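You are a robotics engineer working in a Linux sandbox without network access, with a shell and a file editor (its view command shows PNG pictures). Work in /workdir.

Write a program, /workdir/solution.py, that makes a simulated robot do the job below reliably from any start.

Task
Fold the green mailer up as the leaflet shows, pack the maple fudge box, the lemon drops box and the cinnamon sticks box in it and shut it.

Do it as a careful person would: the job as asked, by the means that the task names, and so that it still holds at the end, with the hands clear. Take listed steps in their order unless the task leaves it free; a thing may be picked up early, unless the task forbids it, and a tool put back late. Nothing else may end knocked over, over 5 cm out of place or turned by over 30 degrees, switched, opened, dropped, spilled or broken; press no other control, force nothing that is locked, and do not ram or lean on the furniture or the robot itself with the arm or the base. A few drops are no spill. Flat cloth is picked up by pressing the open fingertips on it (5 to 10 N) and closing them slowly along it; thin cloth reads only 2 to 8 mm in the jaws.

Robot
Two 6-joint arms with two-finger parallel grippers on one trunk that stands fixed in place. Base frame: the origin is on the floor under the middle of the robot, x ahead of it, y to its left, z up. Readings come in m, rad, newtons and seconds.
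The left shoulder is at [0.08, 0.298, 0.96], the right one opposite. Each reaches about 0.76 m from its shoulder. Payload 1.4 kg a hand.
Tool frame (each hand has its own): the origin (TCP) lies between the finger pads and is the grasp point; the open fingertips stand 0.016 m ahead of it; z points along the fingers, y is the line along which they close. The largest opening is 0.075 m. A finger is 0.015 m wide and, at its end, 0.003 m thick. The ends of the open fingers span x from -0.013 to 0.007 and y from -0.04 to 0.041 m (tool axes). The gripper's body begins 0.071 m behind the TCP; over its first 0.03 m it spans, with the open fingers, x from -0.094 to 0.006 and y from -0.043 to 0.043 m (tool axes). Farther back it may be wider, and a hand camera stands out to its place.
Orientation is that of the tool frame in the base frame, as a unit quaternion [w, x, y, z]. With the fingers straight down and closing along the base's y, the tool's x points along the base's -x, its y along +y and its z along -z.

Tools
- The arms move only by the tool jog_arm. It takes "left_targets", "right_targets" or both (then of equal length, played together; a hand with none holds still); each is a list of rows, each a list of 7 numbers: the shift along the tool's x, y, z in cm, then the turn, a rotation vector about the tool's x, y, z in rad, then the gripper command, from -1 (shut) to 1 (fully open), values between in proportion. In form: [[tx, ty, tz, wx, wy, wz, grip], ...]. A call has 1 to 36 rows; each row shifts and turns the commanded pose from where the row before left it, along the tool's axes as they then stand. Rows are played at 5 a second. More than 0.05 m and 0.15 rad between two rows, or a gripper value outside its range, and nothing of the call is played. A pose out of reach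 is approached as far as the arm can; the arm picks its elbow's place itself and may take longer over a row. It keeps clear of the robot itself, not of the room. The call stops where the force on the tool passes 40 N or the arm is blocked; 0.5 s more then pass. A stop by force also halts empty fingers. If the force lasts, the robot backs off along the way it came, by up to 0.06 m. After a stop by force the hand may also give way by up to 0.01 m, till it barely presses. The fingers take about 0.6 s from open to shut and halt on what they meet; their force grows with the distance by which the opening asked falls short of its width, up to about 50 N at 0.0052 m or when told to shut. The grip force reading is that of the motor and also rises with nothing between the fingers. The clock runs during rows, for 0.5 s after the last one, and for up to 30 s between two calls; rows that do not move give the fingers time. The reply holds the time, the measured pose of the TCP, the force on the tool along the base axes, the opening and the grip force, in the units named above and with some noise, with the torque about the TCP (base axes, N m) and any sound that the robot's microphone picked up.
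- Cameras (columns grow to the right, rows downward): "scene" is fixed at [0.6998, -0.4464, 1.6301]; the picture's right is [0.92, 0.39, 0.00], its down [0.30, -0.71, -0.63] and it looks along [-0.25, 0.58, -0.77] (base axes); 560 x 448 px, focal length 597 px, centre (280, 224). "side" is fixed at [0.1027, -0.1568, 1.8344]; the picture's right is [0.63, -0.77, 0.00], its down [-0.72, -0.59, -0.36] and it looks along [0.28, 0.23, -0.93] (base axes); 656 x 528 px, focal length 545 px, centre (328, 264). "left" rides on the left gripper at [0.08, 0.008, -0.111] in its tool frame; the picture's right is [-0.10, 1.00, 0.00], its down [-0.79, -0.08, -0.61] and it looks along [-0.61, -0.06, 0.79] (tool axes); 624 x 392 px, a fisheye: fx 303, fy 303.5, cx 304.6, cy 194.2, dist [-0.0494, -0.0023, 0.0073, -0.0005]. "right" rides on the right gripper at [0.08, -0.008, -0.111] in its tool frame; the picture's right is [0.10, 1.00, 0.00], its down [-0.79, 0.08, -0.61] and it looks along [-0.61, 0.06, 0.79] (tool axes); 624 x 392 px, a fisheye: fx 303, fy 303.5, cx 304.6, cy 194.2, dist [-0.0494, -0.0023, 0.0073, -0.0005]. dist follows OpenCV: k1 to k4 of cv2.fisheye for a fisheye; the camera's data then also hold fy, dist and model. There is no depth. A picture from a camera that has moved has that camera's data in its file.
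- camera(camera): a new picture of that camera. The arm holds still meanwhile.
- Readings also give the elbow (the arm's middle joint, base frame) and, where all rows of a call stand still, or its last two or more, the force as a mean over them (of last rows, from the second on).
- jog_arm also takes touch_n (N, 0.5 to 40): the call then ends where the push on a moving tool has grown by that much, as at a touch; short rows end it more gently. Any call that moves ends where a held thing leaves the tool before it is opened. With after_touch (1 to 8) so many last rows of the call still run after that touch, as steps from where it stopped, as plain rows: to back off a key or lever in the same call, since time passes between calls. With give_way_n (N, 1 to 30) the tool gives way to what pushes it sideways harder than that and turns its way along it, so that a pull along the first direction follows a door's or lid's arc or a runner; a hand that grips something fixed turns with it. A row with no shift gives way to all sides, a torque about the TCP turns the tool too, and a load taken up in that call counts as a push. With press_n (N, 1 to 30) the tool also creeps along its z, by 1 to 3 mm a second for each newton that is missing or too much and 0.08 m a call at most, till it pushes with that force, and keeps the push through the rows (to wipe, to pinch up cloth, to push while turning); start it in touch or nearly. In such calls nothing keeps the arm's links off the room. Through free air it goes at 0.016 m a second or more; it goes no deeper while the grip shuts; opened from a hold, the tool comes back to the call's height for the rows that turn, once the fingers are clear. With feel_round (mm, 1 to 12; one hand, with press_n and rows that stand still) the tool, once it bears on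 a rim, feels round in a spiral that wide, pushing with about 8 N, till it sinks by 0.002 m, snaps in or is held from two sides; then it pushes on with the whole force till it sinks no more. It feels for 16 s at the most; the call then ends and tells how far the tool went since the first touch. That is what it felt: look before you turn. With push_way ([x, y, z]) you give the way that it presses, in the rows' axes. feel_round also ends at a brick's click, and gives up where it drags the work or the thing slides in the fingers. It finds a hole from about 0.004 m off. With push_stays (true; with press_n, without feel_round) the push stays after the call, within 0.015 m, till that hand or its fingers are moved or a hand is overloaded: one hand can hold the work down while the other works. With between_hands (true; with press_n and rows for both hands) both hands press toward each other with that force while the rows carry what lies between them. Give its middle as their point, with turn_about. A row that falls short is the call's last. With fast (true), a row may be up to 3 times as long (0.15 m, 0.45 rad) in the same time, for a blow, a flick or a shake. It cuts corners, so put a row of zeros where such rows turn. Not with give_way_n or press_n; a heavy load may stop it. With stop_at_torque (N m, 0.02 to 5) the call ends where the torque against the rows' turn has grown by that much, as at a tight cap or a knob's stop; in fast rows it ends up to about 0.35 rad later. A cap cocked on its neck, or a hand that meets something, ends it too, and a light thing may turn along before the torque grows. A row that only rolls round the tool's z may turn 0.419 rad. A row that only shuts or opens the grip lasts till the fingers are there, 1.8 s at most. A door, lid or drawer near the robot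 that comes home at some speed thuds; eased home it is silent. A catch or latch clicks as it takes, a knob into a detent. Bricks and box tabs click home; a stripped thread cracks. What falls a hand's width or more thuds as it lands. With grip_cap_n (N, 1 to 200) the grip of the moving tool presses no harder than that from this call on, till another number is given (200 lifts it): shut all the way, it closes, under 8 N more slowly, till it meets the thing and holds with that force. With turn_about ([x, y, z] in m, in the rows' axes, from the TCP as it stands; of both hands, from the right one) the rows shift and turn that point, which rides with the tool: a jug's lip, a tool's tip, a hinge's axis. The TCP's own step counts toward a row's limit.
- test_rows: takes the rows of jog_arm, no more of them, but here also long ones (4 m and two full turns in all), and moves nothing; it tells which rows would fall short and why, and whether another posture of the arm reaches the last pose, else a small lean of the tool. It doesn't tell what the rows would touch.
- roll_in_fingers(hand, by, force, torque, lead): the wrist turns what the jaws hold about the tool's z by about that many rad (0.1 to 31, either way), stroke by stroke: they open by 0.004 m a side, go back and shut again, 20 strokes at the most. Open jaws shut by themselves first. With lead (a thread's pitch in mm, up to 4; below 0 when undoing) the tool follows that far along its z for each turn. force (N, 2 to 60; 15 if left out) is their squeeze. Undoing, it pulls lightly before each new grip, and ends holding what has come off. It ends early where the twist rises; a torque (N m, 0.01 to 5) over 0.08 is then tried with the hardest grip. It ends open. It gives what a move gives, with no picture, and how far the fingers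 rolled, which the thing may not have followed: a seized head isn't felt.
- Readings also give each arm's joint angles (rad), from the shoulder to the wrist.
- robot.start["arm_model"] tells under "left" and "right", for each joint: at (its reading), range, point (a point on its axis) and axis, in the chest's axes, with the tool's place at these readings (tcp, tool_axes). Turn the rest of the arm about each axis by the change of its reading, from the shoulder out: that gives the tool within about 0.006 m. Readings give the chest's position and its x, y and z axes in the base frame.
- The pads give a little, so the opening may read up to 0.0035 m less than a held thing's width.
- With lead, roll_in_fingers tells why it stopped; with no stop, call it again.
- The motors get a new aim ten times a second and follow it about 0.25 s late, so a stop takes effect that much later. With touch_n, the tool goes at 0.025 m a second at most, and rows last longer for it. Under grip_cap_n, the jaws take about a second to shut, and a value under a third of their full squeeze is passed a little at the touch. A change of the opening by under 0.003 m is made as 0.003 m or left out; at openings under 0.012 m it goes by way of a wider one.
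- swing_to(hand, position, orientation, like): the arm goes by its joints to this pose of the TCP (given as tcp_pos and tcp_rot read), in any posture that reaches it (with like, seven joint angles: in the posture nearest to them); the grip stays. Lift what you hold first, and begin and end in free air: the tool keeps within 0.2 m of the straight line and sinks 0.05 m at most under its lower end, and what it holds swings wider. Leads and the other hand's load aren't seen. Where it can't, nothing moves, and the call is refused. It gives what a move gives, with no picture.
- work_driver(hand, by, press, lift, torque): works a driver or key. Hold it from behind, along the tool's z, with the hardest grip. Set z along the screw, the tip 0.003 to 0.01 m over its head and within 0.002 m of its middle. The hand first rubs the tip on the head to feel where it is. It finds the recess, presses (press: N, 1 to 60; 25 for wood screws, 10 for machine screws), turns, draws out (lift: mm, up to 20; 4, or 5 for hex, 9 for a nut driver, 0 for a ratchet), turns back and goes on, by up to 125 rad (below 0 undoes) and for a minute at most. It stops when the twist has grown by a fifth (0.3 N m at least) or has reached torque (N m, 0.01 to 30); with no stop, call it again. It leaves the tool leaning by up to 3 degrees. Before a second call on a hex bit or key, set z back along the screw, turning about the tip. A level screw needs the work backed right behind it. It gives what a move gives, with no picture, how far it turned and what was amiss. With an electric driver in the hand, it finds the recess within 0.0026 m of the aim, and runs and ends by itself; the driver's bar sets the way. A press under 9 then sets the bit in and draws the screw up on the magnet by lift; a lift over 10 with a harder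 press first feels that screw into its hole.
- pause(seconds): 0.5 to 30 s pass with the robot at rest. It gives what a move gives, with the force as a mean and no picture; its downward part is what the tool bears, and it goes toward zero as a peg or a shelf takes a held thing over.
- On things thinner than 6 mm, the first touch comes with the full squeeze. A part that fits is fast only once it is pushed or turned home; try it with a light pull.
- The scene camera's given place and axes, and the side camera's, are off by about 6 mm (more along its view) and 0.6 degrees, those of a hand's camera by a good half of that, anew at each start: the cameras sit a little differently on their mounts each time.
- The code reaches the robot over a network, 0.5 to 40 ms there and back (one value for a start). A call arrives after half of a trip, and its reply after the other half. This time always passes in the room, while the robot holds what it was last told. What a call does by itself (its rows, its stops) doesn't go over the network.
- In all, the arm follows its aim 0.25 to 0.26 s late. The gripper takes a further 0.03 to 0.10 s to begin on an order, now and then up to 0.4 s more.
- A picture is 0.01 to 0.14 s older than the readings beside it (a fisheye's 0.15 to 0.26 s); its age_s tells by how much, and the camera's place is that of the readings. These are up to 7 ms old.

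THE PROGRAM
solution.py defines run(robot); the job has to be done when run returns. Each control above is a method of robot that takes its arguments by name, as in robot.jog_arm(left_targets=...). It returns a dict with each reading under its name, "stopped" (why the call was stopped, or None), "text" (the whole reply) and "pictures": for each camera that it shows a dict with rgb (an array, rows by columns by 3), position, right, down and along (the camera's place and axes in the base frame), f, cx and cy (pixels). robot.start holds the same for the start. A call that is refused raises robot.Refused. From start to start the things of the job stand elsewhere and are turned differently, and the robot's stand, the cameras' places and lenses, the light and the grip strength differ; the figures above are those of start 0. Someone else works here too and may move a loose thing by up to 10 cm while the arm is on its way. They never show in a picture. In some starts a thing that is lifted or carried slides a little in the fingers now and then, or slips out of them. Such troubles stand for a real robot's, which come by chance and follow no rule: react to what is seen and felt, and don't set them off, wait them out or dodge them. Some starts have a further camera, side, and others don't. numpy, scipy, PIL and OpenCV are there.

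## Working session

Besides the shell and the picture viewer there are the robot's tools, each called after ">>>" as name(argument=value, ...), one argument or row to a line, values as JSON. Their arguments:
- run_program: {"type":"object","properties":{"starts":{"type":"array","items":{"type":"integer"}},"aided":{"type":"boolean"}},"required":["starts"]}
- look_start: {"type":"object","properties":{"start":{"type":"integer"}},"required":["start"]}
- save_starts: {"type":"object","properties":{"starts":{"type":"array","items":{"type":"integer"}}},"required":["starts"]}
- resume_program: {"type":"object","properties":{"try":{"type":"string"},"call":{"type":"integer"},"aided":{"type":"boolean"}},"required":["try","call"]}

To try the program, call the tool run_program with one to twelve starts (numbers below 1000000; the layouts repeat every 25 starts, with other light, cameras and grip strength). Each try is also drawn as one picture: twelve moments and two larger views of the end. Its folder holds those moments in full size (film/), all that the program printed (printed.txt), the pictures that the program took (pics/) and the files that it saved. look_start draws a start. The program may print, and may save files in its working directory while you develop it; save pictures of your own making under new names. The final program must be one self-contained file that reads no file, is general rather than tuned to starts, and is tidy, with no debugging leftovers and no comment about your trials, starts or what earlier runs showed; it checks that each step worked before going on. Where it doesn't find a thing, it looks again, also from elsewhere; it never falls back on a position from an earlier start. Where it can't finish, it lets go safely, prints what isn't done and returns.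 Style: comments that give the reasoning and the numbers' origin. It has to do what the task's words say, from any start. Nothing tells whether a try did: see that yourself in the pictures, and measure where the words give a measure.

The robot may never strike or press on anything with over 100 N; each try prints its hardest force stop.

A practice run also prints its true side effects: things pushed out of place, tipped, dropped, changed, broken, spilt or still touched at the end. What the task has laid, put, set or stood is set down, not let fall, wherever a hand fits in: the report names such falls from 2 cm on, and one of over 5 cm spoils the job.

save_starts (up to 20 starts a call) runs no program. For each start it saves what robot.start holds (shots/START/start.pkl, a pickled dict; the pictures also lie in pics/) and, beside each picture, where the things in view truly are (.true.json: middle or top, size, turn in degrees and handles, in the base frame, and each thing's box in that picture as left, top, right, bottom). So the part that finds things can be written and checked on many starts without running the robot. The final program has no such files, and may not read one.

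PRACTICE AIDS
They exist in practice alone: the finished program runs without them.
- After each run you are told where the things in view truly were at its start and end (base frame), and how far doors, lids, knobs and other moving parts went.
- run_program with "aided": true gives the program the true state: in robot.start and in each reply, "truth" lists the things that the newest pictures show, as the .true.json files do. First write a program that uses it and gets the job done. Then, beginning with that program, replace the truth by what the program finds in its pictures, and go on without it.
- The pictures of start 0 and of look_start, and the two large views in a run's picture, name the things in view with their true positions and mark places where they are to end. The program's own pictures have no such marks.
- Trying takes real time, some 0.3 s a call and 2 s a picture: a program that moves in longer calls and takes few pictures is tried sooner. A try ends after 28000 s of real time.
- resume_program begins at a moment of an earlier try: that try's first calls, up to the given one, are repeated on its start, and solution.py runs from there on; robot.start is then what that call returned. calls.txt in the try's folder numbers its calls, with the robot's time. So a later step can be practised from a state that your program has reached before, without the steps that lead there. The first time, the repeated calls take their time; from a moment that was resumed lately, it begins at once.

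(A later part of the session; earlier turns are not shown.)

```bash
cd /workdir && cat src/g_act.py
```

```text
# ------------------------------------------------------------------ acting
WALL_PRESS = 15


class Worker(Body):
    def __init__(self, robot):
        super().__init__(robot)
        self.room, self.eyes = Room(), Tracker(self.arms)
        self.cameras = list(robot.start['pictures'])

    @property
    def mailer(self):
        return self.eyes.mailer

    def bulk(self, hand):
        return arm_bulk(hand, self.arms[hand].joints(), self.arms[hand].width)

    def travel(self, hand, q, opening=None):
        arm = self.arms[hand]
        opening = arm.opening if opening is None else opening
        if arm.lost:
            self.recover(hand)
        way = route(self.room, hand, inverse(hand, *arm.wanted), q, max(opening, arm.width), self.mailer, self.bulk(other(hand)), arm.carried)
        arm.trim = np.zeros(6)
        if not self.play({hand: [(*forward(hand, x)[:2], opening, NO_FORCE) for x in way]}):
            raise Failed(f'the {hand} arm was stopped on its way')

    def park(self, hand):
        if np.abs(self.arms[hand].q_read - PARK[hand]).max() > 0.2:
            self.travel(hand, PARK[hand])

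    def begin(self, stroke):
        """Brings the hand to the first step of a stroke; the other arm makes way if it has to."""
        hand, first = stroke.hand, stroke.steps[0]
        rest = self.bulk(other(hand))
        if not self.arms[other(hand)].force.any() and min(
                self.room.clearance(hand, stroke.joints(step), step.opening, rest) for step in stroke.steps) < min(stroke.score, 0.01):
            self.park(other(hand))
        self.travel(hand, stroke.joints(first), 0.0 if first.shut else first.opening)

    def path(self, stroke, steps, pace, least=1, evenly=False):
        arm, path, axes = self.arms[stroke.hand], [], turn(stroke.place[2] * Z)
        for step in steps:
            p, R = stroke.pose(step)
            force = axes @ step.force
            wrench = np.r_[force, np.cross(to_room(stroke.place, step.point) - p, force) + axes @ step.torque]
            path += arm.line(p + stroke.shift, R, 0.0 if step.shut else step.opening, wrench, pace, least, path[-1] if path else None, evenly)
        return path

    def follow(self, stroke, steps, pace=0.008, least=1, **options):
        return self.play({stroke.hand: self.path(stroke, steps, pace, least)}, **options)

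    def miss(self, stroke, step):
        """How far the stroke's tool point is from where a step has it, in the base frame."""
        tip = stroke.tip * [1, step.opening / 2, 1]
        (p0, R0), (p1, R1) = self.arms[stroke.hand].pose(), stroke.pose(step)
        return p1 + R1 @ tip - p0 - R0 @ tip

    def settle(self, stroke, step, within=0.002, **options):
        """Brings the tool point home in free air, against the joints' friction."""
        for k in range(5):
            self.follow(stroke, [step, step], **options)    # the wrist takes a moment longer to come to rest
            if np.linalg.norm(self.miss(stroke, step) + stroke.shift) < within:
                break
            self.arms[stroke.hand].correct(0.6)

    def track(self, stroke, steps, pace=0.006, rows=2, most=1.0, **options):
        """Follows steps in short calls, making up after each for what the load held the arm back."""
        path = self.path(stroke, steps, pace, 1, True)
        for k in range(0, len(path), rows):
            # card that gives way between the jaws counts as a lost load, which is no reason to give up
            if not self.play({stroke.hand: path[k:k + rows]}, **options) and 'held thing' not in str(self.reply['stopped']):
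                return False
            self.arms[stroke.hand].correct(0.6, most)
        return True

    def views(self, cameras):
        if set(cameras) & set(HANDS):
            self.wait(0.5)    # a hand camera's picture is up to 0.26 s old
        self.eyes.follow_arms()
        return [View(name, self.picture(name), self.arms, self.eyes.state) for name in cameras if name in self.cameras]

    def look(self, *cameras):
        self.seen = self.views(cameras)
        state, spread, expected, found = self.eyes.fit(self.seen)
        self.eyes.accept(state, spread)
        return expected, found

    def view_from(self, hand, target, distances, cost=None, opening=FULL_OPEN, aim=0.3):
        """Brings a hand's camera to look at a point, so many rad beyond its own fingertips."""
        options = spread(-Z, 50, 12, 12)
        options = np.tile(options, (len(distances), 1, 1))
        sight = turn([0, aim, 0]) @ unit(-LENS * [1, 0, 1])
        tips = LENS * [1, 0, 1] + np.repeat(distances, len(options) // len(distances))[:, None] * sight
        step = Step(target, opening, self.mailer)
        effort = 0.001 * np.abs(inverse(hand, *step.pose(options, tips)) - self.arms[hand].q_read).sum(1)
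        job = Job([step], options, tips, effort + (cost(options @ sight) if cost else 0))
        strokes = best_strokes(self.room, [job], hand, np.zeros(3), self.bulk(other(hand)))
        if not strokes:
            raise Failed(f'the {hand} hand has no room to look')
        self.begin(strokes[0])

    def hold(self, stroke):
        """Presses the blank on the table, as hard as the wrist may without counting as blocked."""
        above, down = stroke.steps
        self.begin(stroke)
        force = min(24, 2.6 / wrist_lever(stroke.hand, stroke.joints(down)))
        print('hold force', force)
        self.settle(stroke, down.but(force=0 * Z, point=down.point + 0.012 * Z), 0.003)
        for share in (1, 0.7):
            self.follow(stroke, [down.but(force=0 * Z, point=down.point - 0.002 * Z)])
            stroke.shift = -self.miss(stroke, down)
            if self.follow(stroke, [down.but(force=-share * force * Z)], least=4):
                return
        raise Failed('the mailer cannot be held down')

    def let_go(self, stroke):
        above, down = stroke.steps
        self.follow(stroke, [down.but(force=0 * Z), above], least=2)

    def pinch_edge(self, stroke, press=18):
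        """Sets one fingertip on the crease and shuts the other on the panel's edge."""
        flat = stroke.steps[1]
        wide, hinge = flat.but(opening=FULL_OPEN, force=0 * Z), unit(turn_of(stroke.steps[2].swing))
        hover = wide.but(point=flat.point + 0.008 * Z)
        self.take(stroke)
        self.settle(stroke, hover)
        self.look(stroke.hand)
        stroke.place = self.mailer.place
        self.settle(stroke, hover)
        self.follow(stroke, [wide.but(point=flat.point - 0.003 * Z)], 0.003)
        self.note('touch', stroke, wide)
        stroke.shift = -self.miss(stroke, wide)
        # the outer tip has to stay on the table while the jaws shut, hence the torque
        pressed = wide.but(force=-press * Z, torque=-0.35 * hinge)
        self.follow(stroke, [pressed], least=4)
        self.follow(stroke, [pressed.but(shut=True)], least=7, grip_cap_n=9)

    def rolled(self, stroke, angle, opening, force, torque=0.0, shut=False):
        """The pinch step with the hand rolled about the crease."""
        hinge = unit(turn_of(stroke.steps[2].swing))
        return stroke.steps[1].but(opening=opening, swing=turn(angle * DEG * hinge), force=-force * Z, torque=torque * hinge, shut=shut)

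    def roll(self, stroke, press=18):
        """Rolls the pinched panel up, slowly at first, and holds it there while its crease sets."""
        width = self.arms[stroke.hand].width
        self.note('shut', stroke, self.rolled(stroke, 0, width, 0))
        stroke.shift = -self.miss(stroke, self.rolled(stroke, 0, width, 0))
        arc = [self.rolled(stroke, a, width, np.interp(a, [8, 28], [press, 10]), 0.1, True)
               for a in np.r_[np.arange(2, 16, 2), np.linspace(16, PINCH_ROLL, 10)]]
        self.follow(stroke, arc)
        self.wait(4)
        self.note('rolled', stroke, arc[-1])

    def pinch(self, stroke):
        self.pinch_edge(stroke)
        self.roll(stroke)
        self.follow(stroke, [self.rolled(stroke, PINCH_ROLL, FULL_OPEN, 0)], least=3, grip_cap_n=200)
        self.follow(stroke, stroke.steps[-1:])
        self.note('away', stroke, stroke.steps[-1])

    def ratchet(self, stroke):
        """Pinches and rolls until the panel stands so steep that the shutting jaws slide it up and take it by its faces."""
        arm = self.arms[stroke.hand]
        self.pinch_edge(stroke)
        for k in range(5):
            self.roll(stroke, 12 if k else 18)
            width = arm.width
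            slope = np.arccos(min(1, width / 0.069)) / DEG    # of the panel in the jaws
            back, wide = kept(slope + PINCH_ROLL) - slope, min(FULL_OPEN, width + 0.008)
            self.follow(stroke, [self.rolled(stroke, a, width, 10, shut=True) for a in np.linspace(PINCH_ROLL, back, 6)])
            self.follow(stroke, [self.rolled(stroke, back, wide, 10), self.rolled(stroke, 0, wide, 10, 0.1)], least=3)
            goal = arm.width
            while 0 < goal and arm.width < goal + 0.004:
                goal = max(0.0, arm.width - 0.012)
                self.follow(stroke, [self.rolled(stroke, 0, o, 12, 0.1) for o in (arm.width / 2 + goal / 2, goal, goal)])
            if arm.width < 0.008:
                return
        raise Failed('the front wall does not come up')

    def carry(self, stroke, places):
        """With the front wall in the jaws: folds it over as far as the hand can, then slides the blank by it."""
        def at(angle, force=8):
            step = self.rolled(stroke, angle, CARD, force, shut=True)
            return step.but(point=step.point + 0.002 * Y)
        stroke.shift = -self.miss(stroke, at(0))
        self.follow(stroke, [at(a) for a in (15, 30, 42, 52)], least=2)
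        self.wait(4)
        self.note('over', stroke, at(52))
        self.follow(stroke, [at(a) for a in (40, 25, 12, 2)])
        self.follow(stroke, [at(2, 0)], least=5, grip_cap_n=30)
        stroke.shift, path = 0.002 * Z - self.miss(stroke, at(2)), []
        for stroke.place in places:
            path += self.path(stroke, [at(2, 0)], 1)[-1:]
        self.play({stroke.hand: path + path[-1:]})
        self.note('carried', stroke, at(2))
        free = at(2, 0).but(opening=0.03, shut=False, point=at(2).point + 0.004 * Y)
        stroke.shift = -self.miss(stroke, at(2))
        self.follow(stroke, [free], least=3, grip_cap_n=200)
        self.follow(stroke, [free.but(back=0.085)], 0.02)

    def take(self, stroke):
        """Goes to a stroke's start, has a last look from there and aims anew."""
        self.begin(stroke)
        before = self.arms[stroke.hand].pose()[0]
        self.look(stroke.hand)
        print('look moved hand by', ((self.arms[stroke.hand].pose()[0] - before) * 1000).round(1))
        stroke.place = self.mailer.place

    def bear(self, stroke, arc, most):
        """Follows an arc under load and holds its end for as long as a crease takes to set."""
        for i, step in enumerate(arc):
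            if not self.track(stroke, [step], 0.008, most=most):
                raise Failed('the hand was stopped')
            if VERBOSE: self.note(f'arc{i}', stroke, step)
        for k in range(8):
            self.track(stroke, [step], most=most)
            self.wait(0.5)
            if k >= 3 and np.linalg.norm(self.miss(stroke, step)) < 0.004:
                break
        self.note(f'peak{k}', stroke, step)
        self.wait(2)

    def push(self, stroke, most=1.5):
        _, start, *arc, ease, rest, end, away = stroke.steps
        arm = self.arms[stroke.hand]
        self.take(stroke)
        self.settle(stroke, start, 0.003)
        free = arm.trim
        self.bear(stroke, arc, most)
        arm.trim = free
        self.follow(stroke, [ease, rest, end])
        self.follow(stroke, [away], 0.02)
        self.note('away', stroke, away)

    def nudge(self, stroke):
        _, start, *arc, end, away = stroke.steps
        self.begin(stroke)
        self.settle(stroke, start, 0.003)
        self.track(stroke, arc, 0.008, 3)
        self.note('nudged', stroke, arc[-1])
        self.follow(stroke, [end, away], 0.012)
        self.note('away', stroke, away)

    def feel_table(self, stroke, step):
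        """Touches the table under a step, and corrects the stroke's height by what was felt."""
        arm = self.arms[stroke.hand]
        low = step.but(point=step.point + (TABLE - 0.002 - step.point[2]) * Z, force=-3 * Z)
        self.follow(stroke, [low], least=4)
        stroke.shift = (finger_points(*arm.pose(), arm.width)[:, 2].min() - TABLE) * Z
        print('table', stroke.shift[2].round(4))

    def roll_strip(self, stroke):
        """Gives whether the tabs have clicked."""
        _, start, *arc, away = stroke.steps
        self.take(stroke)
        self.follow(stroke, [start])
        if self.room.inland(to_room(stroke.place, start.point)) > 0.02:
            self.feel_table(stroke, start)
        self.settle(stroke, start)
        self.note('start', stroke, start)
        for i, step in enumerate(arc):
            self.track(stroke, [step], 0.008, grip_cap_n=40)
            if i in (0, 1, 4, 10, 13): self.note(f's{i}', stroke, step)
        shut, clicks, arm = arc[-1].but(shut=True), self.clicks, self.arms[stroke.hand]
        for attempt in range(3):
            self.follow(stroke, [shut], least=6, grip_cap_n=40)
            self.note('shut', stroke, shut)
            if arm.width < WALL - 0.004:
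                raise Failed('the side wall is not in the jaws')
            if arm.width < WALL + 0.002:
                self.follow(stroke, [shut], least=2, grip_cap_n=14)
                # sliding down in a light grip, the inner finger drags the tabs into their slots
                for depth in np.arange(0.006, 0.03, 0.003):
                    if not self.track(stroke, [shut.but(point=shut.point - depth * Z)], most=2) or self.clicks >= clicks + 2:
                        break
                self.note(f'down{depth*1000:.0f}', stroke, shut)
                if self.clicks >= clicks + 2:
                    break
            arm.trim = np.zeros(6)
            self.follow(stroke, [arc[-3].but(point=arc[-3].point - 0.008 * Z)], least=5)
            self.track(stroke, arc[-2:], 0.008, grip_cap_n=40)
        self.leave_wall(stroke, shut)
        return self.clicks >= clicks + 2

    def leave_wall(self, stroke, at):
        self.arms[stroke.hand].trim = np.zeros(6)
        stroke.shift = -self.miss(stroke, at)
        free = at.but(opening=at.opening, shut=False, force=0 * Z, against=None)
        self.follow(stroke, [free.but(shut=True)], least=2)
        p, R = self.arms[stroke.hand].wanted
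        self.move(stroke.hand, p, R, 0.032, least=4)
        self.move(stroke.hand, p + (TABLE + 0.125 - p[2]) * Z, step=0.02)

    def take_wall(self, stroke):
        _, around, down = stroke.steps
        self.take(stroke)
        self.settle(stroke, stroke.steps[0].but(point=down.point + 0.045 * Z), 0.003)
        self.follow(stroke, [around], 0.015)
        self.settle(stroke, around)
        self.follow(stroke, [down.but(force=0 * Z)], least=6, grip_cap_n=30)
        stroke.shift = -self.miss(stroke, down)
        self.note('wall', stroke, down)

    def bear_down(self, stroke, force, height=0.0):
        down = stroke.steps[-1]
        force = min(force, most_press(stroke.hand, stroke.joints(down)))
        self.follow(stroke, [down.but(force=-force * Z, point=down.point + height * Z)], least=3)

    def slide(self, stroke, places):
        """Moves the mailer by its wall."""
        down, path = stroke.steps[-1], []
        for stroke.place in places:
            path += self.path(stroke, [down.but(force=0 * Z, point=down.point + 0.002 * Z)], 1)[-1:]
        self.play({stroke.hand: path + path[-1:]})
        self.bear_down(stroke, 0)

    def move_mailer(self, place):
        m = self.mailer
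        places = np.linspace(m.place, place, 2 + int(max(np.linalg.norm((place - m.place)[:2]) / 0.015, abs(place[2] - m.yaw) / 0.06)))
        score, hand, job, k = max(((ranks.max(), hand, job, ranks.argmax()) for job in handle_jobs(m.placed()) if len(job.kept) for hand in HANDS
                                   for ranks in [job.rank(self.room, hand, places).min(0)]), key=lambda found: found[0])
        if score == -1:
            raise Failed('no grip to move the mailer by')
        stroke = Stroke(job, hand, k, score, m.place)
        self.park(other(hand))
        self.take_wall(stroke)
        self.slide(stroke, places[1:])
        self.leave_wall(stroke, stroke.steps[-1])

    def swing(self, stroke, most=1.0):
        _, start, grip, *arc, ease, rest, opened, away = stroke.steps
        arm = self.arms[stroke.hand]
        self.take(stroke)
        self.settle(stroke, start, 0.003)
        free = arm.trim
        self.follow(stroke, [grip], least=5)
        self.note('grip', stroke, grip)
        self.bear(stroke, arc, most)
        arm.trim = free
        self.follow(stroke, [ease, rest])
        self.follow(stroke, [opened, away], least=4)
        self.note('away', stroke, away)

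    def lift_box(self, stroke, box):
        """Gives whether the box is in the jaws."""
        above, low = stroke.steps
        arm = self.arms[stroke.hand]
        self.begin(stroke)
        self.settle(stroke, low.but(point=low.point + 0.02 * Z))
        self.note('hover', stroke, low)
        self.follow(stroke, [low.but(point=low.point - (GRIP_HEIGHT + 0.003) * Z, force=-2 * Z)], 0.004)
        self.note('touch', stroke, low)
        stroke.shift = (finger_points(*arm.pose(), arm.width)[:, 2].min() - box.bottom) * Z
        self.settle(stroke, low)
        self.note('low', stroke, low)
        self.follow(stroke, [low.but(shut=True)], least=6, grip_cap_n=20)
        self.note('shut', stroke, low)
        self.follow(stroke, [above.but(shut=True)], 0.012)
        self.note('up', stroke, above)
        arm.carried = (box.points @ stroke.R + stroke.tip)
        return abs(arm.width - box.width) < 0.006

    def set_box(self, stroke, box):
        *above, low = (step.but(shut=True) for step in stroke.steps)
        arm, free = self.arms[stroke.hand], stroke.steps
        stroke.steps = [*above, low]
        self.begin(stroke)
        self.settle(stroke, above[0])
        self.note('over', stroke, above[0])
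        self.track(stroke, [*above[1:], low.but(point=low.point + 0.006 * Z)], 0.01, 3)
        self.note('near', stroke, low)
        self.follow(stroke, [low.but(point=low.point - 0.004 * Z, force=-2 * Z)], 0.004, 3)
        self.note('down', stroke, low)
        stroke.shift, arm.trim, arm.carried = -self.miss(stroke, low), np.zeros(6), None
        self.follow(stroke, [low], least=2)
        self.follow(stroke, [free[-1]], least=4)
        self.note('open', stroke, low)
        self.follow(stroke, free[-2::-1], 0.012)
        self.note('up', stroke, free[0])

    def note(self, *a):
        pass
```

```bash
cd /workdir && cat src/h_jobs.py src/i_pack.py
```

```text
# ------------------------------------------------------- the folding strokes
# A crease keeps two thirds of what it was bent beyond 16 degrees, once it has been held
# there for a few seconds. So a wall that is to stand upright is folded nearly flat.
def kept(peak):
    return 0.665 * (peak - 16)


def peak_for(rest):
    return rest / 0.665 + 16


SHUT_TIP = TIP * Z
PINCH_ROLL = 50


def from_upright(options):
    return np.arccos(np.clip(-options[:, 2, 2], -1, 1)) / DEG


def finger_tips(options, way):
    """Tool points on the tip of that finger which lies in a given direction."""
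    return np.sign(options[:, :, 1] @ way)[:, None] * Y + TIP * Z


def lowest_corner(options):
    return 0.005 * np.clip(-20 * options[:, 2, :1], -1, 1) * X


def pinch_jobs(m, name, spots, touch, roll=PINCH_ROLL):
    """One fingertip stands on a crease, the other takes the panel's edge; the hand then rolls about the crease."""
    way, hinge = PANELS[name].way, PANELS[name].axis
    options = turn(-hinge * 2.3 * DEG) @ family(way, (-8, 0, 8), [0])    # the outer tip is lower by the card's thickness
    tips = finger_tips(options, -way) + lowest_corner(options)
    jobs = []
    for x, y in spots:
        anchor = m.at(x, y, 3)
        rolled = [Step(anchor, 0.068, m.bent({name: a}), touch, swing=turn(hinge * a * DEG), force=-Z) for a in (0, roll / 2, roll)]
        away = Step(anchor + 0.03 * Z - 0.02 * way, FULL_OPEN, m.bent({name: kept(roll)}), swing=rolled[-1].swing)
        jobs.append(Job([Step(anchor + 0.025 * Z, FULL_OPEN, m), *rolled, away], options, tips, 0.0003 * np.abs(options[:, :, 2] @ hinge) / DEG))
    return jobs


LEVEL_TIPS = np.concatenate([family(turn(a * DEG * Z) @ X, range(-40, 41, 10), [0]) for a in range(0, 180, 15)])


def press_jobs(m, spots, opening=0.07):
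    """Both fingertips press a flat part of the card on the table."""
    flat = [name for name in PANELS if m.face(name)[2] > 0.99 and m.on(name, *1000 * PANELS[name].middle)[2] < TABLE + 0.008]
    tips = SHUT_TIP + lowest_corner(LEVEL_TIPS)
    return [Job([Step(m.at(x, y, 30), opening, m), Step(m.at(x, y, 3), opening, m, (*flat, 'table'), force=-Z)],
                LEVEL_TIPS, tips, 0.00005 * from_upright(LEVEL_TIPS) + 0.004 * (opening == 0)) for x, y in spots]


def hold_jobs(m, s):
    """The far end of a side strip is out of the other hand's way."""
    return press_jobs(m.bent({'inner L': 0, 'inner R': 0, 'top L': 0, 'top R': 0}), [(s * 200, 0), (s * 190, 15)])


def pushing(m, name, x, y, opening=0.0, touch=(), **more):
    """The fingertip on a panel's outer face, but never in the table."""
    point = np.maximum(m.on(name, x, y, -1.5), [-9, -9, TABLE + 0.006])
    return Step(point, opening, m, (name, 'table', *touch), (PANELS[name], *m.frames[name]), **more)


def gripping(m, name, x, y, opening=CARD, **more):
    """The jaws on both faces of a panel; the options are given as on the flat blank."""
    return Step(m.on(name, x, y), opening, m, (name,), swing=m.frames[name][0], shut=opening == CARD, **more)


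def back_jobs(m, peak):
    """The lid covers the back wall from behind, so a wing serves as the handle that swings both over."""
    jobs, now = [], m.angle('back')
    for (side, s), (first, last) in itertools.product(SIDES.items(), ((20, -12), (35, -20))):
        wing = 'wing ' + side

        def at(a, bend, opening=CARD, **more):
            return gripping(m.bent({'back': a, 'lid': np.interp(a, [now, 60], [m.angle('lid'), -20]), wing: bend}), wing, s * 130, 193, opening, **more)
        start, end = at(now, first, 0.07).but(mailer=m), gripping(m.bent({'back': kept(peak)}), wing, s * 130, 193, 0.07)
        arc = [at(a, np.interp(a, [50, 120], [first, last])) for a in np.linspace(now, peak, 9)]
        steps = [start.but(back=0.05, touch=()), start, *arc, at((peak + kept(peak)) / 2, last / 2), end.but(opening=CARD, shut=True), end, end.but(back=0.05)]
        options = np.array([tool_axes(turn(s * a * DEG * Z) @ (-s * X), way * Z) for a in range(-10, 51, 10) for way in (1, -1)])
        jobs.append(Job(steps, options, 0 * Z, 0.0001 * (first - 20)))
    return jobs


def lid_jobs(m, peak, slope=92):
    """From above, the grip on a wing can bear down hard enough to fold the back wall nearly flat."""
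    jobs, now, rest = [], m.angle('back'), kept(peak)
    for side, s in SIDES.items():
        wing = 'wing ' + side

        def at(a, opening=CARD, force=0):
            return gripping(m.bent({'back': a, 'lid': slope - a, wing: 0}), wing, s * 104, 210, opening, force=-force * unit([s * 0.15, 0, 1]))
        start = at(now, 0.07).but(point=m.on(wing, s * 104, 210), mailer=m)
        arc = [at(a, force=np.interp(a, [95, peak], [0, 12])) for a in np.linspace(now, peak, 8)]
        after = m.bent({'back': rest, 'lid': -kept(peak - slope)})
        end = at(rest, 0.07).but(point=at(rest).point + 0.012 * Y, mailer=after)
        steps = [start.but(back=0.04, touch=()), start, start.but(opening=CARD, shut=True), *arc, at((peak + rest) / 2, force=6), at(rest), end,
                 end.but(point=end.point + s * 0.03 * X, back=0.03, touch=())]
        options = np.array([tool_axes(turn(s * a * DEG * Z) @ (-s * X), way * Z) for a in range(55, 81, 5) for way in (1, -1)])
        jobs.append(Job(steps, options, 0 * Z, 0.01 * np.abs(options[:, 0, 2])))
    return jobs


def hand_axes(along, camera, s=1):
    """An orientation given for the mailer's right side by the way of the fingers and of the camera; s = -1 mirrors it."""
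    along, camera = np.array([along, camera]) * [s, 1, 1]
    return tool_axes(along, np.cross(along, camera))


LEANS = np.array([turn(np.array(v) * 9 * DEG) for v in itertools.product((0, -1, 1), repeat=3)])


def push_job(m, name, peak, keys, spare=16, opening=0.0, touch=()):
    """A fingertip pushes a panel over from its outer face and lets it come back.

    Keys give, for some angles of the panel, the spot on it and the hand's orientation."""
    now, rest = m.angle(name), kept(peak)
    angles, xs, ys, axes = zip(*keys)
    orientation = Slerp(angles, Rotation.from_matrix(axes))

    def at(a):
        return pushing(m.bent({name: a}), name, np.interp(a, angles, xs), np.interp(a, angles, ys), opening, touch,
                       swing=orientation(np.clip(a, angles[0], angles[-1])).as_matrix())
    start, end = at(now - spare).but(mailer=m, touch=touch), at(rest - spare).but(mailer=m.bent({name: rest}), touch=touch)
    arc = [at(a) for a in np.linspace(now, peak, 2 + int((peak - now) / 20))]
    steps = [start.but(back=0.045), start, *arc, at((peak + rest) / 2), at(rest), end, end.but(back=0.045)]
    tip = SHUT_TIP - np.sign(axes[0][:, 1] @ m.face(name)) * Y
    return Job(steps, LEANS, tip, 0.008 * Rotation.from_matrix(LEANS).magnitude(), tip_first=arc[-1:])


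def front_jobs(m, peak):
    return [push_job(m, 'front', peak, [(a, s * 68, -112, hand_axes([-0.12, 0.1, -0.98], X, s)) for a in (0, 180)]) for s in SIDES.values()]


def ear_jobs(m, name, peak):
    """At first an ear is pushed low down: a higher push tips its wall in, and the ear then jams on the flat strip."""
    s, touch = SIDES[name[-1]], ('floor', 'table', 'outer ' + name[-1])
    if name.startswith('front'):
        keys = [(-50, 85, [-0.3, 0, -0.95]), (-10, 67, [-0.45, 0.3, -0.84]), (60, 67, [-0.55, 0.3, -0.78]), (110, 88, [-0.62, 0.1, -0.78]),
                (150, 88, [-0.65, -0.13, -0.75])]
        return [push_job(m, name, peak, [(a, s * 129, -y, hand_axes(along, s * X, s)) for a, y, along in keys], 20, 0.0, touch)]
    # the wing hangs over a back ear: one finger of the open hand reaches in under it
    keys = [(-50, 85, [-0.54, -0.11, -0.83], [-0.72, -0.42, 0.53]), (-10, 67, [-0.38, -0.15, -0.91], [-0.88, -0.22, 0.4]),
            (60, 67, [-0.38, -0.1, -0.92], [-0.88, -0.22, 0.4]), (110, 88, [-0.32, 0.3, -0.9], [-0.8, -0.58, 0.1]),
            (150, 88, [-0.26, 0.59, -0.77], [-0.65, -0.69, -0.31])]
    return [push_job(m, name, peak, [(a, s * 129, y, hand_axes(along, camera, s)) for a, y, along, camera in keys], 20, 0.05, touch)]


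def nudge_jobs(m, wall):
    """Brings a wall back against the stop that its ears make, from wherever friction has left it."""
    if wall == 'front':
        name, spot, axes = wall, (-60, -112), hand_axes([0.05, 0.1, -1], X)
        states = [{wall: a} for a in (m.angle(wall) - 14, 88, 99)]
    else:
        name, spot, axes = 'wing L', (-130, 185), hand_axes([0.3, 0.1, -0.95], [0.6, -0.8, 0.1])
        states = [{wall: a, 'lid': m.angle('lid') + b} for a, b in ((m.angle(wall) - 8, -5), (88, 4), (91, 22))]
    start, *arc = (pushing(m.bent(state), name, *spot, swing=axes) for state in states)
    start = start.but(mailer=m, touch=())
    return [Job([start.but(back=0.04), start, *arc, start, start.but(back=0.04)], LEANS, SHUT_TIP, 0.008 * Rotation.from_matrix(LEANS).magnitude())]


def strip_jobs(m, side, low=7):
    """One finger raises a side strip and tips its inner wall over; the other then comes down outside the outer wall."""
    s, (outer, top, inner) = SIDES[side], (f'{part} {side}' for part in ('outer', 'top', 'inner'))
    ears, strip = {f'{wall} ear {side}': 90 for wall in ('front', 'back')}, (outer, top, inner)
    now, jobs = m.angle(inner) + m.angle(top), []
    options = family(X, range(-30, 31, 10), [0])
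    tips = finger_tips(options, -s * X)
    for y, tilt in itertools.product((-15, 0, 15), (0, 12)):
        arc = []
        for a, b, r, opening, lean in ((12, 40, 222, 0, 42), (28, 44, 219, 0, 38), (55, 46, 212, 0.035, 28), (80, 48, 206, FULL_OPEN, 12), (91, 52, 204, FULL_OPEN, tilt / 2),
                                       (91, 75, 204, FULL_OPEN, 0), (91, 100, 207, FULL_OPEN, 0), (90, 125, 212, FULL_OPEN, 0), (89, 140, 215, 0.06, 0),
                                       (89, 158, 212, 0.048, 0), (90, 176, 208, 0.036, 0), (90, 180, 205, WALL, 0)):
            bent = m.bent({**ears, outer: a, top: b / 2, inner: b / 2})
            arc.append(pushing(bent, inner, s * r, y, opening, (*strip, *ears), swing=turn(s * Y * max(lean, tilt) * DEG)))
        # the fingertip goes in under the inner wall's edge, clear of the table, on which it would jam
        wedge = [Step(m.at(s * x, y, z), 0, m.bent({inner: b, top: 0}), ('table', inner), None, arc[0].swing)
                 for x, z, b in ((256, low, now), (234, low, max(now, 25)), (222, 14, 40), (214, 32, 55))]
        steps = [Step(wedge[0].point + 0.04 * Z, 0, m, swing=arc[0].swing), *wedge, *arc,
                 Step(arc[-1].point + [-s * 0.01, 0, 0.065], 0.03, arc[-1].mailer)]
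        jobs.append(Job(steps, options, tips, 0.00005 * from_upright(options) + 0.002 * (tilt > 0)))
    return jobs


def wall_jobs(m, side):
    """The jaws take a finished side wall from above: the mailer's best handle."""
    strip = [f'{part} {side}' for part in ('outer', 'top', 'inner', 'front ear', 'back ear')]
    options = family(X, range(-40, 41, 10), [0])
    jobs = []
    for y in (0, -25, -40):
        down = Step(m.at(SIDES[side] * 90, y, 50), WALL, m, strip, force=-Z, shut=True)
        around = down.but(opening=0.035, force=0 * Z, shut=False)
        jobs.append(Job([around.but(point=down.point + 0.06 * Z, touch=()), around, down], options, 0 * Z, 0.00005 * from_upright(options)))
    return jobs


# ----------------------------------------------------------------- packing
# The three boxes, in the task's order (length, width, m). They only fit as a stack.
BOXES = {'maple fudge': (0.115, 0.052, 47), 'lemon drops': (0.100, 0.054, 80), 'cinnamon sticks': (0.108, 0.045, 7)}
BOX_HEIGHT = 0.016
STACK_AT = np.array([0, -0.002, 0])    # a little to the front, so that the hand clears the lid
GRIP_HEIGHT = 0.006    # of the fingertips over a box's underside; any lower, and the hand meets the mailer's walls


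def box_grips():
    """Grips across a box's width, as orientations, tool points (the middle of its underside) and costs."""
    options, along = family(Y, range(-60, 61, 5), [0]), np.array([0, -12, 12, -22, 22, -32, 32]) / 1000
    options, along = np.repeat(options, len(along), 0), np.tile(along, len(options))
    lowest = finger_points(0 * options[:, 0], options, 0)[..., 2].min(-1)
    tcp = along[:, None] * X + (GRIP_HEIGHT - lowest)[:, None] * Z
    return options, -np.einsum('nji,nj->ni', options, tcp), 0.1 * np.abs(along) + 0.00004 * from_upright(options)


GRIPS = box_grips()


class Box:
    def __init__(self, name):
        self.name, (self.length, self.width, self.hue) = name, BOXES[name]
        self.place, self.bottom, self.packed = None, None, False
        self.half = np.array([self.length, self.width, 0]) / 2
        self.points = np.array([self.half * [x, y, 0] + z * Z for x in (-1, -0.5, 0, 0.5, 1) for y in (-1, 1) for z in (0, BOX_HEIGHT)])

    def block(self):
        return np.r_[self.place[:2], self.bottom], axes_of(self.place), -self.half, self.half + BOX_HEIGHT * Z


def set_job(bottom):
    """Taking a box from a level top, or putting it there."""
    low = Step(bottom * Z, FULL_OPEN, None, ('table',))
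    return Job([low.but(point=low.point + 0.05 * Z), low], *GRIPS)


def stack_job(m, box, level):
    low = Step(STACK_AT + (TABLE + CARD + level * BOX_HEIGHT) * Z, box.width + 0.006 + 0.004 * level, m, ('front', 'back', 'floor', 'table'))
    return Job([low.but(point=STACK_AT + (TABLE + 0.095) * Z), low.but(point=STACK_AT + (TABLE + 0.06) * Z), low], *GRIPS)


def grip_stroke(job, hand, grip, score, place):
    return Stroke(job, hand, np.flatnonzero(job.kept == grip)[0], score, place)


class Transfer:
    """A box's way into the mailer: in one grip if that suits both ends, else by a spot on the table where such a grip can take it again."""

    def __init__(self, mailer, box, level):
        self.box, self.ends = box, np.array([box.place, box.place + np.pi * Z])
        self.fetch, self.stack, self.table = set_job(box.bottom), stack_job(mailer.placed(), box, level), set_job(TABLE)

    def price(self, room, mailer):
        """Ranks the grips at both ends, and gives what speaks against this place of the mailer."""
        self.around = room.with_mailer(mailer).without(self.box.name)
        self.fetching = {hand: offered_ranks(self.fetch, self.around, hand, self.ends) for hand in HANDS}
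        self.stacking = {hand: offered_ranks(self.stack, room.without(self.box.name), hand, mailer.place) for hand in HANDS}
        self.direct = max((both.max(), hand, *np.unravel_index(both.argmax(), both.shape))
                          for hand in HANDS for both in [np.minimum(self.fetching[hand], self.stacking[hand])])
        fetch, stack = (max(ranks.max() for ranks in by_hand.values()) for by_hand in (self.fetching, self.stacking))
        return ROOMY - max(self.direct[0], min(fetch, stack) - 0.006 if stack > 0 else -1)

    def plan(self, room, mailer):
        """The strokes that take the box and put it down, and whether it is then packed."""
        if self.price(room, mailer) > 1:
            return None
        score, hand, end, grip = self.direct
        if score > -0.002:
            return grip_stroke(self.fetch, hand, grip, score, self.ends[end]), grip_stroke(self.stack, hand, grip, score, mailer.place), True
        enough = min(0.001, max(ranks.max() for ranks in self.fetching.values()) - 0.002)
        for spot in self.around.free_spots(self.box):
            if min(np.linalg.norm(spot[:2] - base[:2]) for base in BASE.values()) > 0.5:    # the reach of an upright hand
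                continue
            both = np.array([spot, spot + np.pi * Z])
            there = {hand: offered_ranks(self.table, self.around, hand, both) for hand in HANDS}
            if max(np.minimum(there[hand], self.stacking[hand]).max() for hand in HANDS) < 0:
                continue
            for hand in HANDS:
                scores = np.minimum(self.fetching[hand][:, None], there[hand])
                if scores.max() > enough:
                    end, way, grip = np.unravel_index(scores.argmax(), scores.shape)
                    return (grip_stroke(self.fetch, hand, grip, scores.max(), self.ends[end]),
                            grip_stroke(self.table, hand, grip, scores.max(), both[way]), False)
        return None
```

```bash
cd /workdir && cat src/j_shut.py src/k_folds.py src/f_things.py
```

```text
# ---------------------------------------------------------------- shutting
def tuck_jobs(m, peak, lean=-62):
    """The jaws take the tuck flap by its edge and fold it; the lid goes back meanwhile, which spares the wrist."""
    jobs, now = [], m.angle('lid')
    for across, first in itertools.product((-75, -60, -45, -30, 30, 45, 60, 75), (10, 35)):
        x, y = np.sign(across) * min(1.5 * abs(across), 30 + abs(across) / 2, 62), np.interp(abs(across), [0, 60, 90], [287, 282, 272])

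        def at(a, lid, opening=CARD):
            return gripping(m.bent({'tuck': a, 'lid': lid}), 'tuck', x, y, opening)
        start, end = at(first, now, 0.06).but(point=m.on('tuck', x, y), mailer=m), at(kept(peak), -kept(-lean), 0.06)
        arc = [at(a, np.interp(a, [first, peak], [now, lean])) for a in np.linspace(first, peak, 7)]
        steps = [start.but(back=0.045, touch=()), start, start.but(opening=CARD, shut=True), *arc,
                 at((peak + kept(peak)) / 2, (lean - kept(-lean)) / 2), end.but(opening=CARD, shut=True), end, end.but(back=0.045)]
        options = np.array([tool_axes(turn(-across * DEG * Z) @ -Y, way * Z) for way in (1, -1)])
        jobs.append(Job(steps, options, 0 * Z, 0.00005 * first))
    return jobs


def wing_jobs(m, side, peak):
    """The side of a finger ploughs a wing in by its edge, where the lever is longest; the hand turns along, and the lid gives way to and fro."""
    s, name, lid = SIDES[side], 'wing ' + side, m.angle('lid')
    options = np.array([hand_axes([-np.sin(inward * DEG), np.cos(inward * DEG), -np.tan(pitch * DEG)], Z, s) @ turn(roll * DEG * Z)
                        for inward in (54, 62, 70) for pitch in (28, 38, 48) for roll in range(0, 360, 20)])
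    options = options[(s * options[:, 0, 0] < 0.35) & (s * (turn(-s * 55 * DEG * Z) @ options)[:, 0, 0] < 0.2)]    # a finger's sloping back would catch on the edge

    def at(a, gives=None):
        turned, yields = (np.interp(a, (0, 20, 55, 85, 110, 160), values) for values in ((0, 0, 35, 55, 55, 55), (0, 14, 12, 3, -5, -12)))
        return pushing(m.bent({name: a, 'lid': lid + (yields if gives is None else gives)}), name, s * 144, 186, swing=turn(-s * turned * DEG * Z))
    now, rest = m.angle(name), kept(peak)
    arc = [at(a) for a in np.linspace(now, peak, 2 + int((peak - now) / 20))]
    start, end = at(now - 12).but(mailer=m, aside=s * 0.01 * X, touch=()), at(rest, -4).but(aside=s * 0.018 * X, touch=())
    steps = [start.but(back=0.03, aside=s * 0.025 * X), start, *arc, at((peak + rest) / 2, -8), at(rest, -4), end, end.but(back=0.045)]
    return [Job(steps, options, SHUT_TIP - 0.028 * Z, 0.003 * options[:, 2, 2] ** 2 + 0.002 * np.abs(options[:, 1, 2]))]


def front_wall_jobs(m):
    options, jobs = family(Z, range(-50, 51, 10), [0], Y), []
    for x in (-50, 50):
        down = gripping(m, 'front', x, -114, force=-Z)
        around = down.but(opening=0.03, force=0 * Z, shut=False)
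        jobs.append(Job([around.but(point=down.point + 0.055 * m.way('front'), touch=()), around, down], options, 0 * Z, 0.003 * np.abs(options[:, 0, 2])))
    return jobs


def side_wall_jobs(m):
    return [job for side in SIDES if m.angle('outer ' + side) > 80 for job in wall_jobs(m, side)]


def handle_jobs(m):
    return side_wall_jobs(m) + front_wall_jobs(m)


def shut_jobs(m):
    """The front finger of the open hand draws the lid forward by the tuck and folds that in; the rear finger then presses the lid down."""
    options, lid, tuck = family(Y, range(-30, 31, 10), [0]), m.angle('lid'), m.angle('tuck')

    def tucking(lid, tuck, tilt, out):
        bent, swing = m.bent({'lid': lid, 'tuck': tuck}), turn(tilt * DEG * X)
        point = bent.on('tuck', 0, 237 + out, -1.5)
        across = (bent.on('lid', 0, 200, -1.5) - point) @ bent.face('lid') / (swing @ Y @ bent.face('lid'))
        return Step(point, np.interp(lid, (5, 35), (FULL_OPEN, across)), bent, ('tuck', 'lid', 'front'), swing=swing)

    def pressing(lid, tuck, tilt, out):
        bent, swing = m.bent({'lid': lid, 'tuck': tuck}), turn(tilt * DEG * X)
        return Step(bent.on('lid', 0, 127.4 + out, -1.5) - FULL_OPEN * swing @ Y, FULL_OPEN, bent, ('lid',), swing=swing)
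    arc = [tucking(a, *(np.interp(a, (lid, 5, 20, 35, 48, 58, 70), values) for values in (
        (tuck, 88, 98, 110, 114, 114, 112), (5, 8, 10, 12, 15, 18, 22), (42, 42, 42, 42, 42, 38, 30)))) for a in (lid, (lid + 5) / 2, 5, 20, 35, 48, 58, 70)]
    start = tucking(lid, tuck - 18, 5, 42).but(mailer=m, touch=())
    down = [pressing(70, 102, 22, 62), pressing(80, 95, 17, 66), pressing(90, 90, 12, 68)]
    steps = [start.but(back=0.04), start, *arc, *down, down[-1].but(back=0.06)]
    return [Job(steps, options, finger_tips(options, -Y) + lowest_corner(options), 0.00005 * from_upright(options))]


# --------------------------------------------------- the folds, in their order
class Fold:
    """The work on one crease: its strokes, how they are played, the angles that they leave and the least that will do."""

    def __init__(self, name, least, act, jobs, result, holds=None, hands=HANDS):
        self.name, self.least, self.act, self.jobs = name, least, act, jobs
        self.result, self.holds, self.hands = result, holds, hands

    def done(self, mailer):
        return mailer.angle(self.name) >= self.least


def strip_holds(m):
    return hold_jobs(m, -1) + hold_jobs(m, 1)


def strip_pinch(side):
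    strip = [f'{part} {side}' for part in ('inner', 'top', 'outer')]
    return Fold(strip[0], 12, 'pinch', lambda m: pinch_jobs(m, strip[0], [(SIDES[side] * 170.5, 0)], (*strip, 'table')), {strip[0]: 22})


def both_ears(wall, angle):
    return {f'{wall} ear {side}': angle for side in SIDES}


def ear_folds(side, holds, hand):
    return [Fold(name, 78, 'push', lambda m, name=name: ear_jobs(m, name, 152), {name: 87}, holds, [hand])
            for name in (f'back ear {side}', f'front ear {side}')]


def strip_fold(side, holds, hand):
    result = {f'outer {side}': 90, f'top {side}': 79, f'inner {side}': 101, f'front ear {side}': 90, f'back ear {side}': 90, 'front': 89, 'back': 89}
    return Fold(f'outer {side}', 85, 'roll_strip', lambda m: strip_jobs(m, side), result, holds, [hand])


def wing_fold(side, hand):
    """Under 92 degrees, a wing comes down on top of the side wall."""
    return Fold('wing ' + side, 92, 'push', lambda m: wing_jobs(m, side, 158), {'wing ' + side: 98}, handle_jobs, [hand])


BESIDE_BACK = ('back ear L', 'back ear R', 'wing L', 'wing R', 'outer L', 'outer R', 'back', 'table')
FRONT = [Fold('front', 55, 'raise_front', lambda m: pinch_jobs(m, 'front', [(-45, -57), (45, -57)], ('front', 'floor', 'table')), {'front': 73})]
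# The strips' ends are pinched up first, while nothing stands in the hand's way. Where a wall
# is folded nearly flat, its ears meet the side strips and are bent back.
WALLS = [strip_pinch('L'), strip_pinch('R'),
         Fold('back', 12, 'pinch', lambda m: pinch_jobs(m, 'back', [(-108, 55), (108, 55)], BESIDE_BACK), {'back': 19}),
         Fold('back', 50, 'swing', lambda m: back_jobs(m, 128), {'back': 66, 'lid': 0}, strip_holds),
         Fold('back', 84, 'bear_over', lambda m: lid_jobs(m, 154), {'back': 91, 'lid': -31, **both_ears('back', -39)}, strip_holds, ['left']),
         Fold('front', 84, 'push_over', lambda m: front_jobs(m, 155), {'front': 93, **both_ears('front', -37)}, strip_holds, ['left']),
         *ear_folds('L', strip_holds, 'left'),
         *(Fold(wall, 86, 'nudge', lambda m, wall=wall: nudge_jobs(m, wall), {wall: 91}, strip_holds, ['left']) for wall in ('back', 'front')),
         strip_fold('L', strip_holds, 'left')]
RIGHT_SIDE = [*ear_folds('R', side_wall_jobs, 'right'), strip_fold('R', side_wall_jobs, 'right')]
# The tuck flap is only half folded: its spring is what holds the lid shut.
LID = [Fold('tuck', 55, 'swing', lambda m: tuck_jobs(m, 118), {'tuck': 69, 'lid': -38}, handle_jobs),
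       wing_fold('L', 'left'), wing_fold('R', 'right'),
       Fold('lid', 85, 'shut', shut_jobs, {'lid': 91, 'tuck': 90, 'wing L': 95, 'wing R': 95})]


# ---------------------------------------------------------- where to work
def places_near(room, mailer, step, angle):
    """Free places for the mailer, and what it costs to go there. Little else stands on the table, but its side edges are not looked for."""
    shifts = np.arange(-0.24, 0.241, step)
    moves = np.array(list(itertools.product(shifts, shifts, np.arange(-88, 89, angle) * DEG)))
    places = mailer.place + moves
    reach = np.min([np.linalg.norm(places[:, :2] - base[:2], axis=1) for base in BASE.values()], 0)
    places = places[(reach < 0.5) & (places[:, 0] > 0.2) & (np.linalg.norm(places[:, :2] - room.cleared[:2], axis=1) < 0.26)]
    places = np.vstack([mailer.place, places[room.fits(mailer, places) > 0]])
    moves = np.abs(places - mailer.place)
    return places, 0.01 * np.linalg.norm(moves * [1, 1, 0.15], axis=1) + 0.002 * moves.any(1)


def top_rank(room, jobs, hand, places):
    return np.max([job.rank(room, hand, places).max(1, initial=-1) for job in jobs], 0)


def folding_places(room, mailer, folds):
    """Places at which all these folds can be made, the roomiest first."""
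    places, cost = places_near(room, mailer, 0.02, 8)
    shape, tasks = mailer.placed(), []
    for fold in folds:
        tasks.append((fold.jobs(shape), fold.holds and fold.holds(shape), fold.hands))
        shape = shape.bent(fold.result)
    for jobs, _, hands in sorted(tasks, key=lambda task: sum(job.spare.size * len(job.steps) for job in task[0])):
        score = np.max([top_rank(room, jobs, hand, places) for hand in hands], 0)
        places, cost = (a[score > -1] for a in (places, cost + score.max(initial=0) - score))
    for place in places[np.argsort(cost)][:40]:
        if all(best_pair(room, jobs, holds, place, hands)[1] for jobs, holds, hands in tasks if holds):
            yield place


def packing_places(room, mailer, boxes):
    """Places at which the boxes still outside can be packed, with as few as can be put down on the way."""
    places, cost = places_near(room, mailer, 0.04, 22)
    transfers = [Transfer(mailer, box, level) for level, box in enumerate(boxes) if not box.packed]
    found = []
    for place, price in zip(places[np.argsort(cost)], np.sort(cost)):
        if len(found) > 5 and price > min(total for total, _ in found):
            break
        for transfer in transfers[::-1]:
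            price += transfer.price(room, mailer.placed(place))
            if price > 1:
                break
        else:
            found.append((price, place))
    for _, place in sorted(found, key=lambda pair: pair[0]):
        if all(transfer.plan(room, mailer.placed(place)) for transfer in transfers):
            yield place


def plan_slide(room, mailer, goal):
    """Grips that take the mailer to a place, one after the other, each with the places that it passes."""
    start, jobs = mailer.place, [job for job in handle_jobs(mailer.placed()) if len(job.kept)]
    need = min(0, room.fits(mailer, start[None])[0] - 0.002)
    for via in ((start + goal) / 2, np.r_[goal[:2], start[2]], np.r_[start[:2], goal[2]]):
        way = np.vstack([start] + [np.linspace(a, b, 2 + int(np.abs((b - a) / [0.012, 0.012, 0.06]).max()))[1:] for a, b in ((start, via), (via, goal))])
        if room.fits(mailer, way).min() < need:
            continue
        ranks, legs, at = [(job, hand, job.rank(room, hand, way)) for job in jobs for hand in HANDS], [], 0
        while ranks and at < len(way) - 1:
            count, score, k, job, hand = max(((np.sum(worst > -1), worst[worst > -1].min(initial=1), k, job, hand) for job, hand, rank in ranks
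                                              for k, worst in enumerate(np.minimum.accumulate(rank[at:]).T)), key=lambda found: found[:2])
            if count < 2:
                break
            legs.append((Stroke(job, hand, k, score, way[at]), way[at + 1:at + count]))
            at += count - 1
        if at == len(way) - 1:
            return legs
    return None


# ------------------------------------------------- finding things on the table
def sweep(views, images, model, weights, centre, reach, cell, yaws):
    """Lays a model's points at every place of a grid, and sums the images' weighted values there. Gives the best sum and its place."""
    n, m = int(reach / cell), int(np.linalg.norm(model[:, :2], axis=1).max() / cell) + 1
    grid = centre[:2] + cell * np.mgrid[-n - m:n + m + 1, -n - m:n + m + 1].transpose(1, 2, 0)
    heights, level = np.unique(np.round(model[:, 2] / cell) * cell if np.ptp(model[:, 2]) > 0.02 else model[:, 2], return_inverse=True)
    layers = [sum(view.values(image, np.dstack([grid, np.full(grid.shape[:2], z)])) for view, image in zip(views, images)) for z in heights]
    best = -np.inf, None
    for yaw in yaws:
        cells = m + np.round(model @ turn(yaw * Z).T / cell).astype(int)
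        sums = sum(w * layers[k][i:i + 2 * n + 1, j:j + 2 * n + 1] for w, k, (i, j, _) in zip(weights, level, cells))
        i, j = np.unravel_index(sums.argmax(), sums.shape)
        if sums[i, j] > best[0]:
            best = sums[i, j], np.r_[grid[m + i, m + j], yaw]
    return best


def search(views, images, model, weights, centre, reach, cell, yaws):
    _, place = sweep(views, images, model, weights, centre, reach, cell, yaws)
    return sweep(views, images, model, weights, place, 1.5 * cell, cell / 3, place[2] + (yaws[1] - yaws[0]) * np.linspace(-1, 1, 9))


def contrast(inside, outside):
    """A model that scores 1 for each view in which an image is 1 at some points and -1 at others."""
    return np.vstack([inside, outside]), np.r_[np.full(len(inside), 0.5 / len(inside)), np.full(len(outside), -0.5 / len(outside))]


def outline(length, width, z, step=0.01):
    """Points round a rectangle, and the way outward at each."""
    parts = [(np.c_[np.linspace(-a, a, 2 + int(2 * a / step)), np.full(2 + int(2 * a / step), b)][1:-1] @ turn(k * np.pi / 2 * Z)[:2], k)
             for k, (a, b) in enumerate([(length / 2, width / 2), (width / 2, length / 2)] * 2)]
    return np.vstack([p for p, _ in parts]) + z * Z, np.vstack([0 * p + turn(k * np.pi / 2 * Z)[1] for p, k in parts])


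def find_mailer(views, mailer, reach, yaws):
    """Wherever it stands, all of the card must look green."""
    own = mailer.placed()
    model = np.vstack([(0.85 * panel.corners + 0.15 * panel.middle) @ own.frames[name][0].T + own.frames[name][1] for name, panel in PANELS.items()])
    images = [np.clip((view.green - 0.15) / 0.1, -1, 1) for view in views]
    weights = np.full(len(model), 1 / len(model))
    if not own.state[6:].round(1).any():    # round a flat blank, nothing is green
        ring = np.unique(np.round((RIM[::3, 2:5] + 0.025 * RIM[::3, 8:11]) / 0.01), axis=0) * 0.01 + TABLE * Z
        model, weights = contrast(model, ring[own.gap(ring, PANELS) > 0.015])
    return search(views, images, model, weights, mailer.place, reach, 0.012, yaws)


# The leaflet is 0.42 by 0.3 m and leans back on a stand. It is known by its three rows of green drawings.
LEAFLET_LEAN = turn(-29.3 * DEG * X)


def leaflet_block(place):
    return np.r_[place[:2], TABLE], axes_of(place) @ LEAFLET_LEAN, np.array([-0.222, -0.008, 0]), np.array([0.222, 0.12, 0.31])


def find_leaflet(views, mailer):
    drawings = [[x + dx, 0, z] for x in (-137, -3, 133) for z in (48, 134, 217) for dx in (-12, 12)]
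    paper = [[x, 0, z] for x in (-200, -70, 65, 200) for z in (48, 134, 217)] + [[x, 0, 275] for x in (-137, -3, 133)]
    model = contrast(*(np.array(points) / 1000 @ LEAFLET_LEAN.T + TABLE * Z for points in (drawings, paper)))
    images = [np.where(view.green > 0.08, 1 - view.covered(mailer), -1.0 * (np.abs(view.tint) < 0.13)) for view in views]
    return search(views, images, *model, mailer.place, 0.55, 0.015, np.arange(-180, 180, 6) * DEG)


BOARD = (0.15, 0.26, 0.016)    # that the boxes lie on


def find_board(views, near):
    """It is lighter than the table."""
    images = [np.clip(4 * np.log((view.light + 10) / 135), -1.5, 1.5) for view in views]
    rim, out = outline(*BOARD[:2], TABLE + BOARD[2])
    return search(views, images, *contrast(rim - 0.006 * out, rim + 0.008 * out), near, 0.13, 0.006, np.arange(0, 180, 4) * DEG)


def find_table_edge(views, mailer, yaw):
    """A point of the table's front edge, and the way onto the table. Where no edge shows, the table may end right at the blank."""
    along, way, _ = turn(yaw * Z).T
    feet = mailer.origin + ((mailer.rims() - mailer.origin) @ way).min() * way - np.arange(0, 0.12, 0.003)[:, None] * way
    lines = feet[:, None] + np.linspace(-0.3, 0.4, 50)[:, None] * along
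    scores = sum(np.mean(view.values(image, lines + 0.008 * way) - view.values(image, lines - 0.008 * way), 1) / 2
                 for view in views for image in [view.like(0.25 + 0.17j, 0.15)])
    return feet[scores.argmax() if scores.max() > 0.25 else 0], way


def box_image(view, box):
    """The boxes' colours are fuller than any wood's (0.65 against 0.4), and their hues tell them apart."""
    full = (view.tint.real + view.tint.imag - 0.54) / 0.13
    return np.minimum(full, 5 - np.abs(np.angle(view.tint) / DEG - box.hue) / 4).clip(-1, 1)


def find_box(views, box, near, reach, bottoms):
    """By its colour, which must end at its outline. Gives score, place and the height that it lies at."""
    images = [cv2.morphologyEx(box_image(view, box), cv2.MORPH_CLOSE, np.ones((5, 5))) for view in views]    # closes the lettering
    inside = np.array(list(itertools.product(np.linspace(-0.9, 0.9, 11), np.linspace(-0.8, 0.8, 5), [0]))) * box.half
    model, weights = contrast(inside, outline(box.length + 0.018, box.width + 0.018, 0)[0])
    return max(((*search(views, images, model + (z + 0.7 * BOX_HEIGHT) * Z, weights, near, reach, 0.006, np.arange(0, 180, 8) * DEG), z)
                for z in bottoms), key=lambda found: found[0])


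def fit_box(views, box, place, bottom):
    """Moves the box's outline onto the edge of its colour. Gives the contrast there, the place and the height."""
    images, (rim, out) = [box_image(view, box) for view in views], outline(box.length, box.width, 0, 0.005)

    def blur(x, gap):
        points, ways = to_room(x[:3] / [1, 1, 0.05], rim + x[3] * Z), out @ turn(x[2] / 0.05 * Z).T
        total = 0
        for view, image in zip(views, images):
            edge = points + BOX_HEIGHT * Z * (dot(ways, view.eye - points) < 0)[:, None]    # a side that shows has the same colour
            total += 0.5 * np.mean(view.shows(edge) * (view.sample(image, view.project(edge + gap * ways)) - view.sample(image, view.project(edge - gap * ways))))
        return total
    x = np.r_[place * [1, 1, 0.05], bottom]
    for gap in (0.006, 0.003, 0.0015):
        x = minimize(blur, x, (gap,), 'Nelder-Mead', options={'initial_simplex': x + gap * np.vstack([np.eye(4), -np.ones(4) / 4]), 'xatol': 1e-4}).x
    return -blur(x, 0.003), x[:3] / [1, 1, 0.05], x[3]
```

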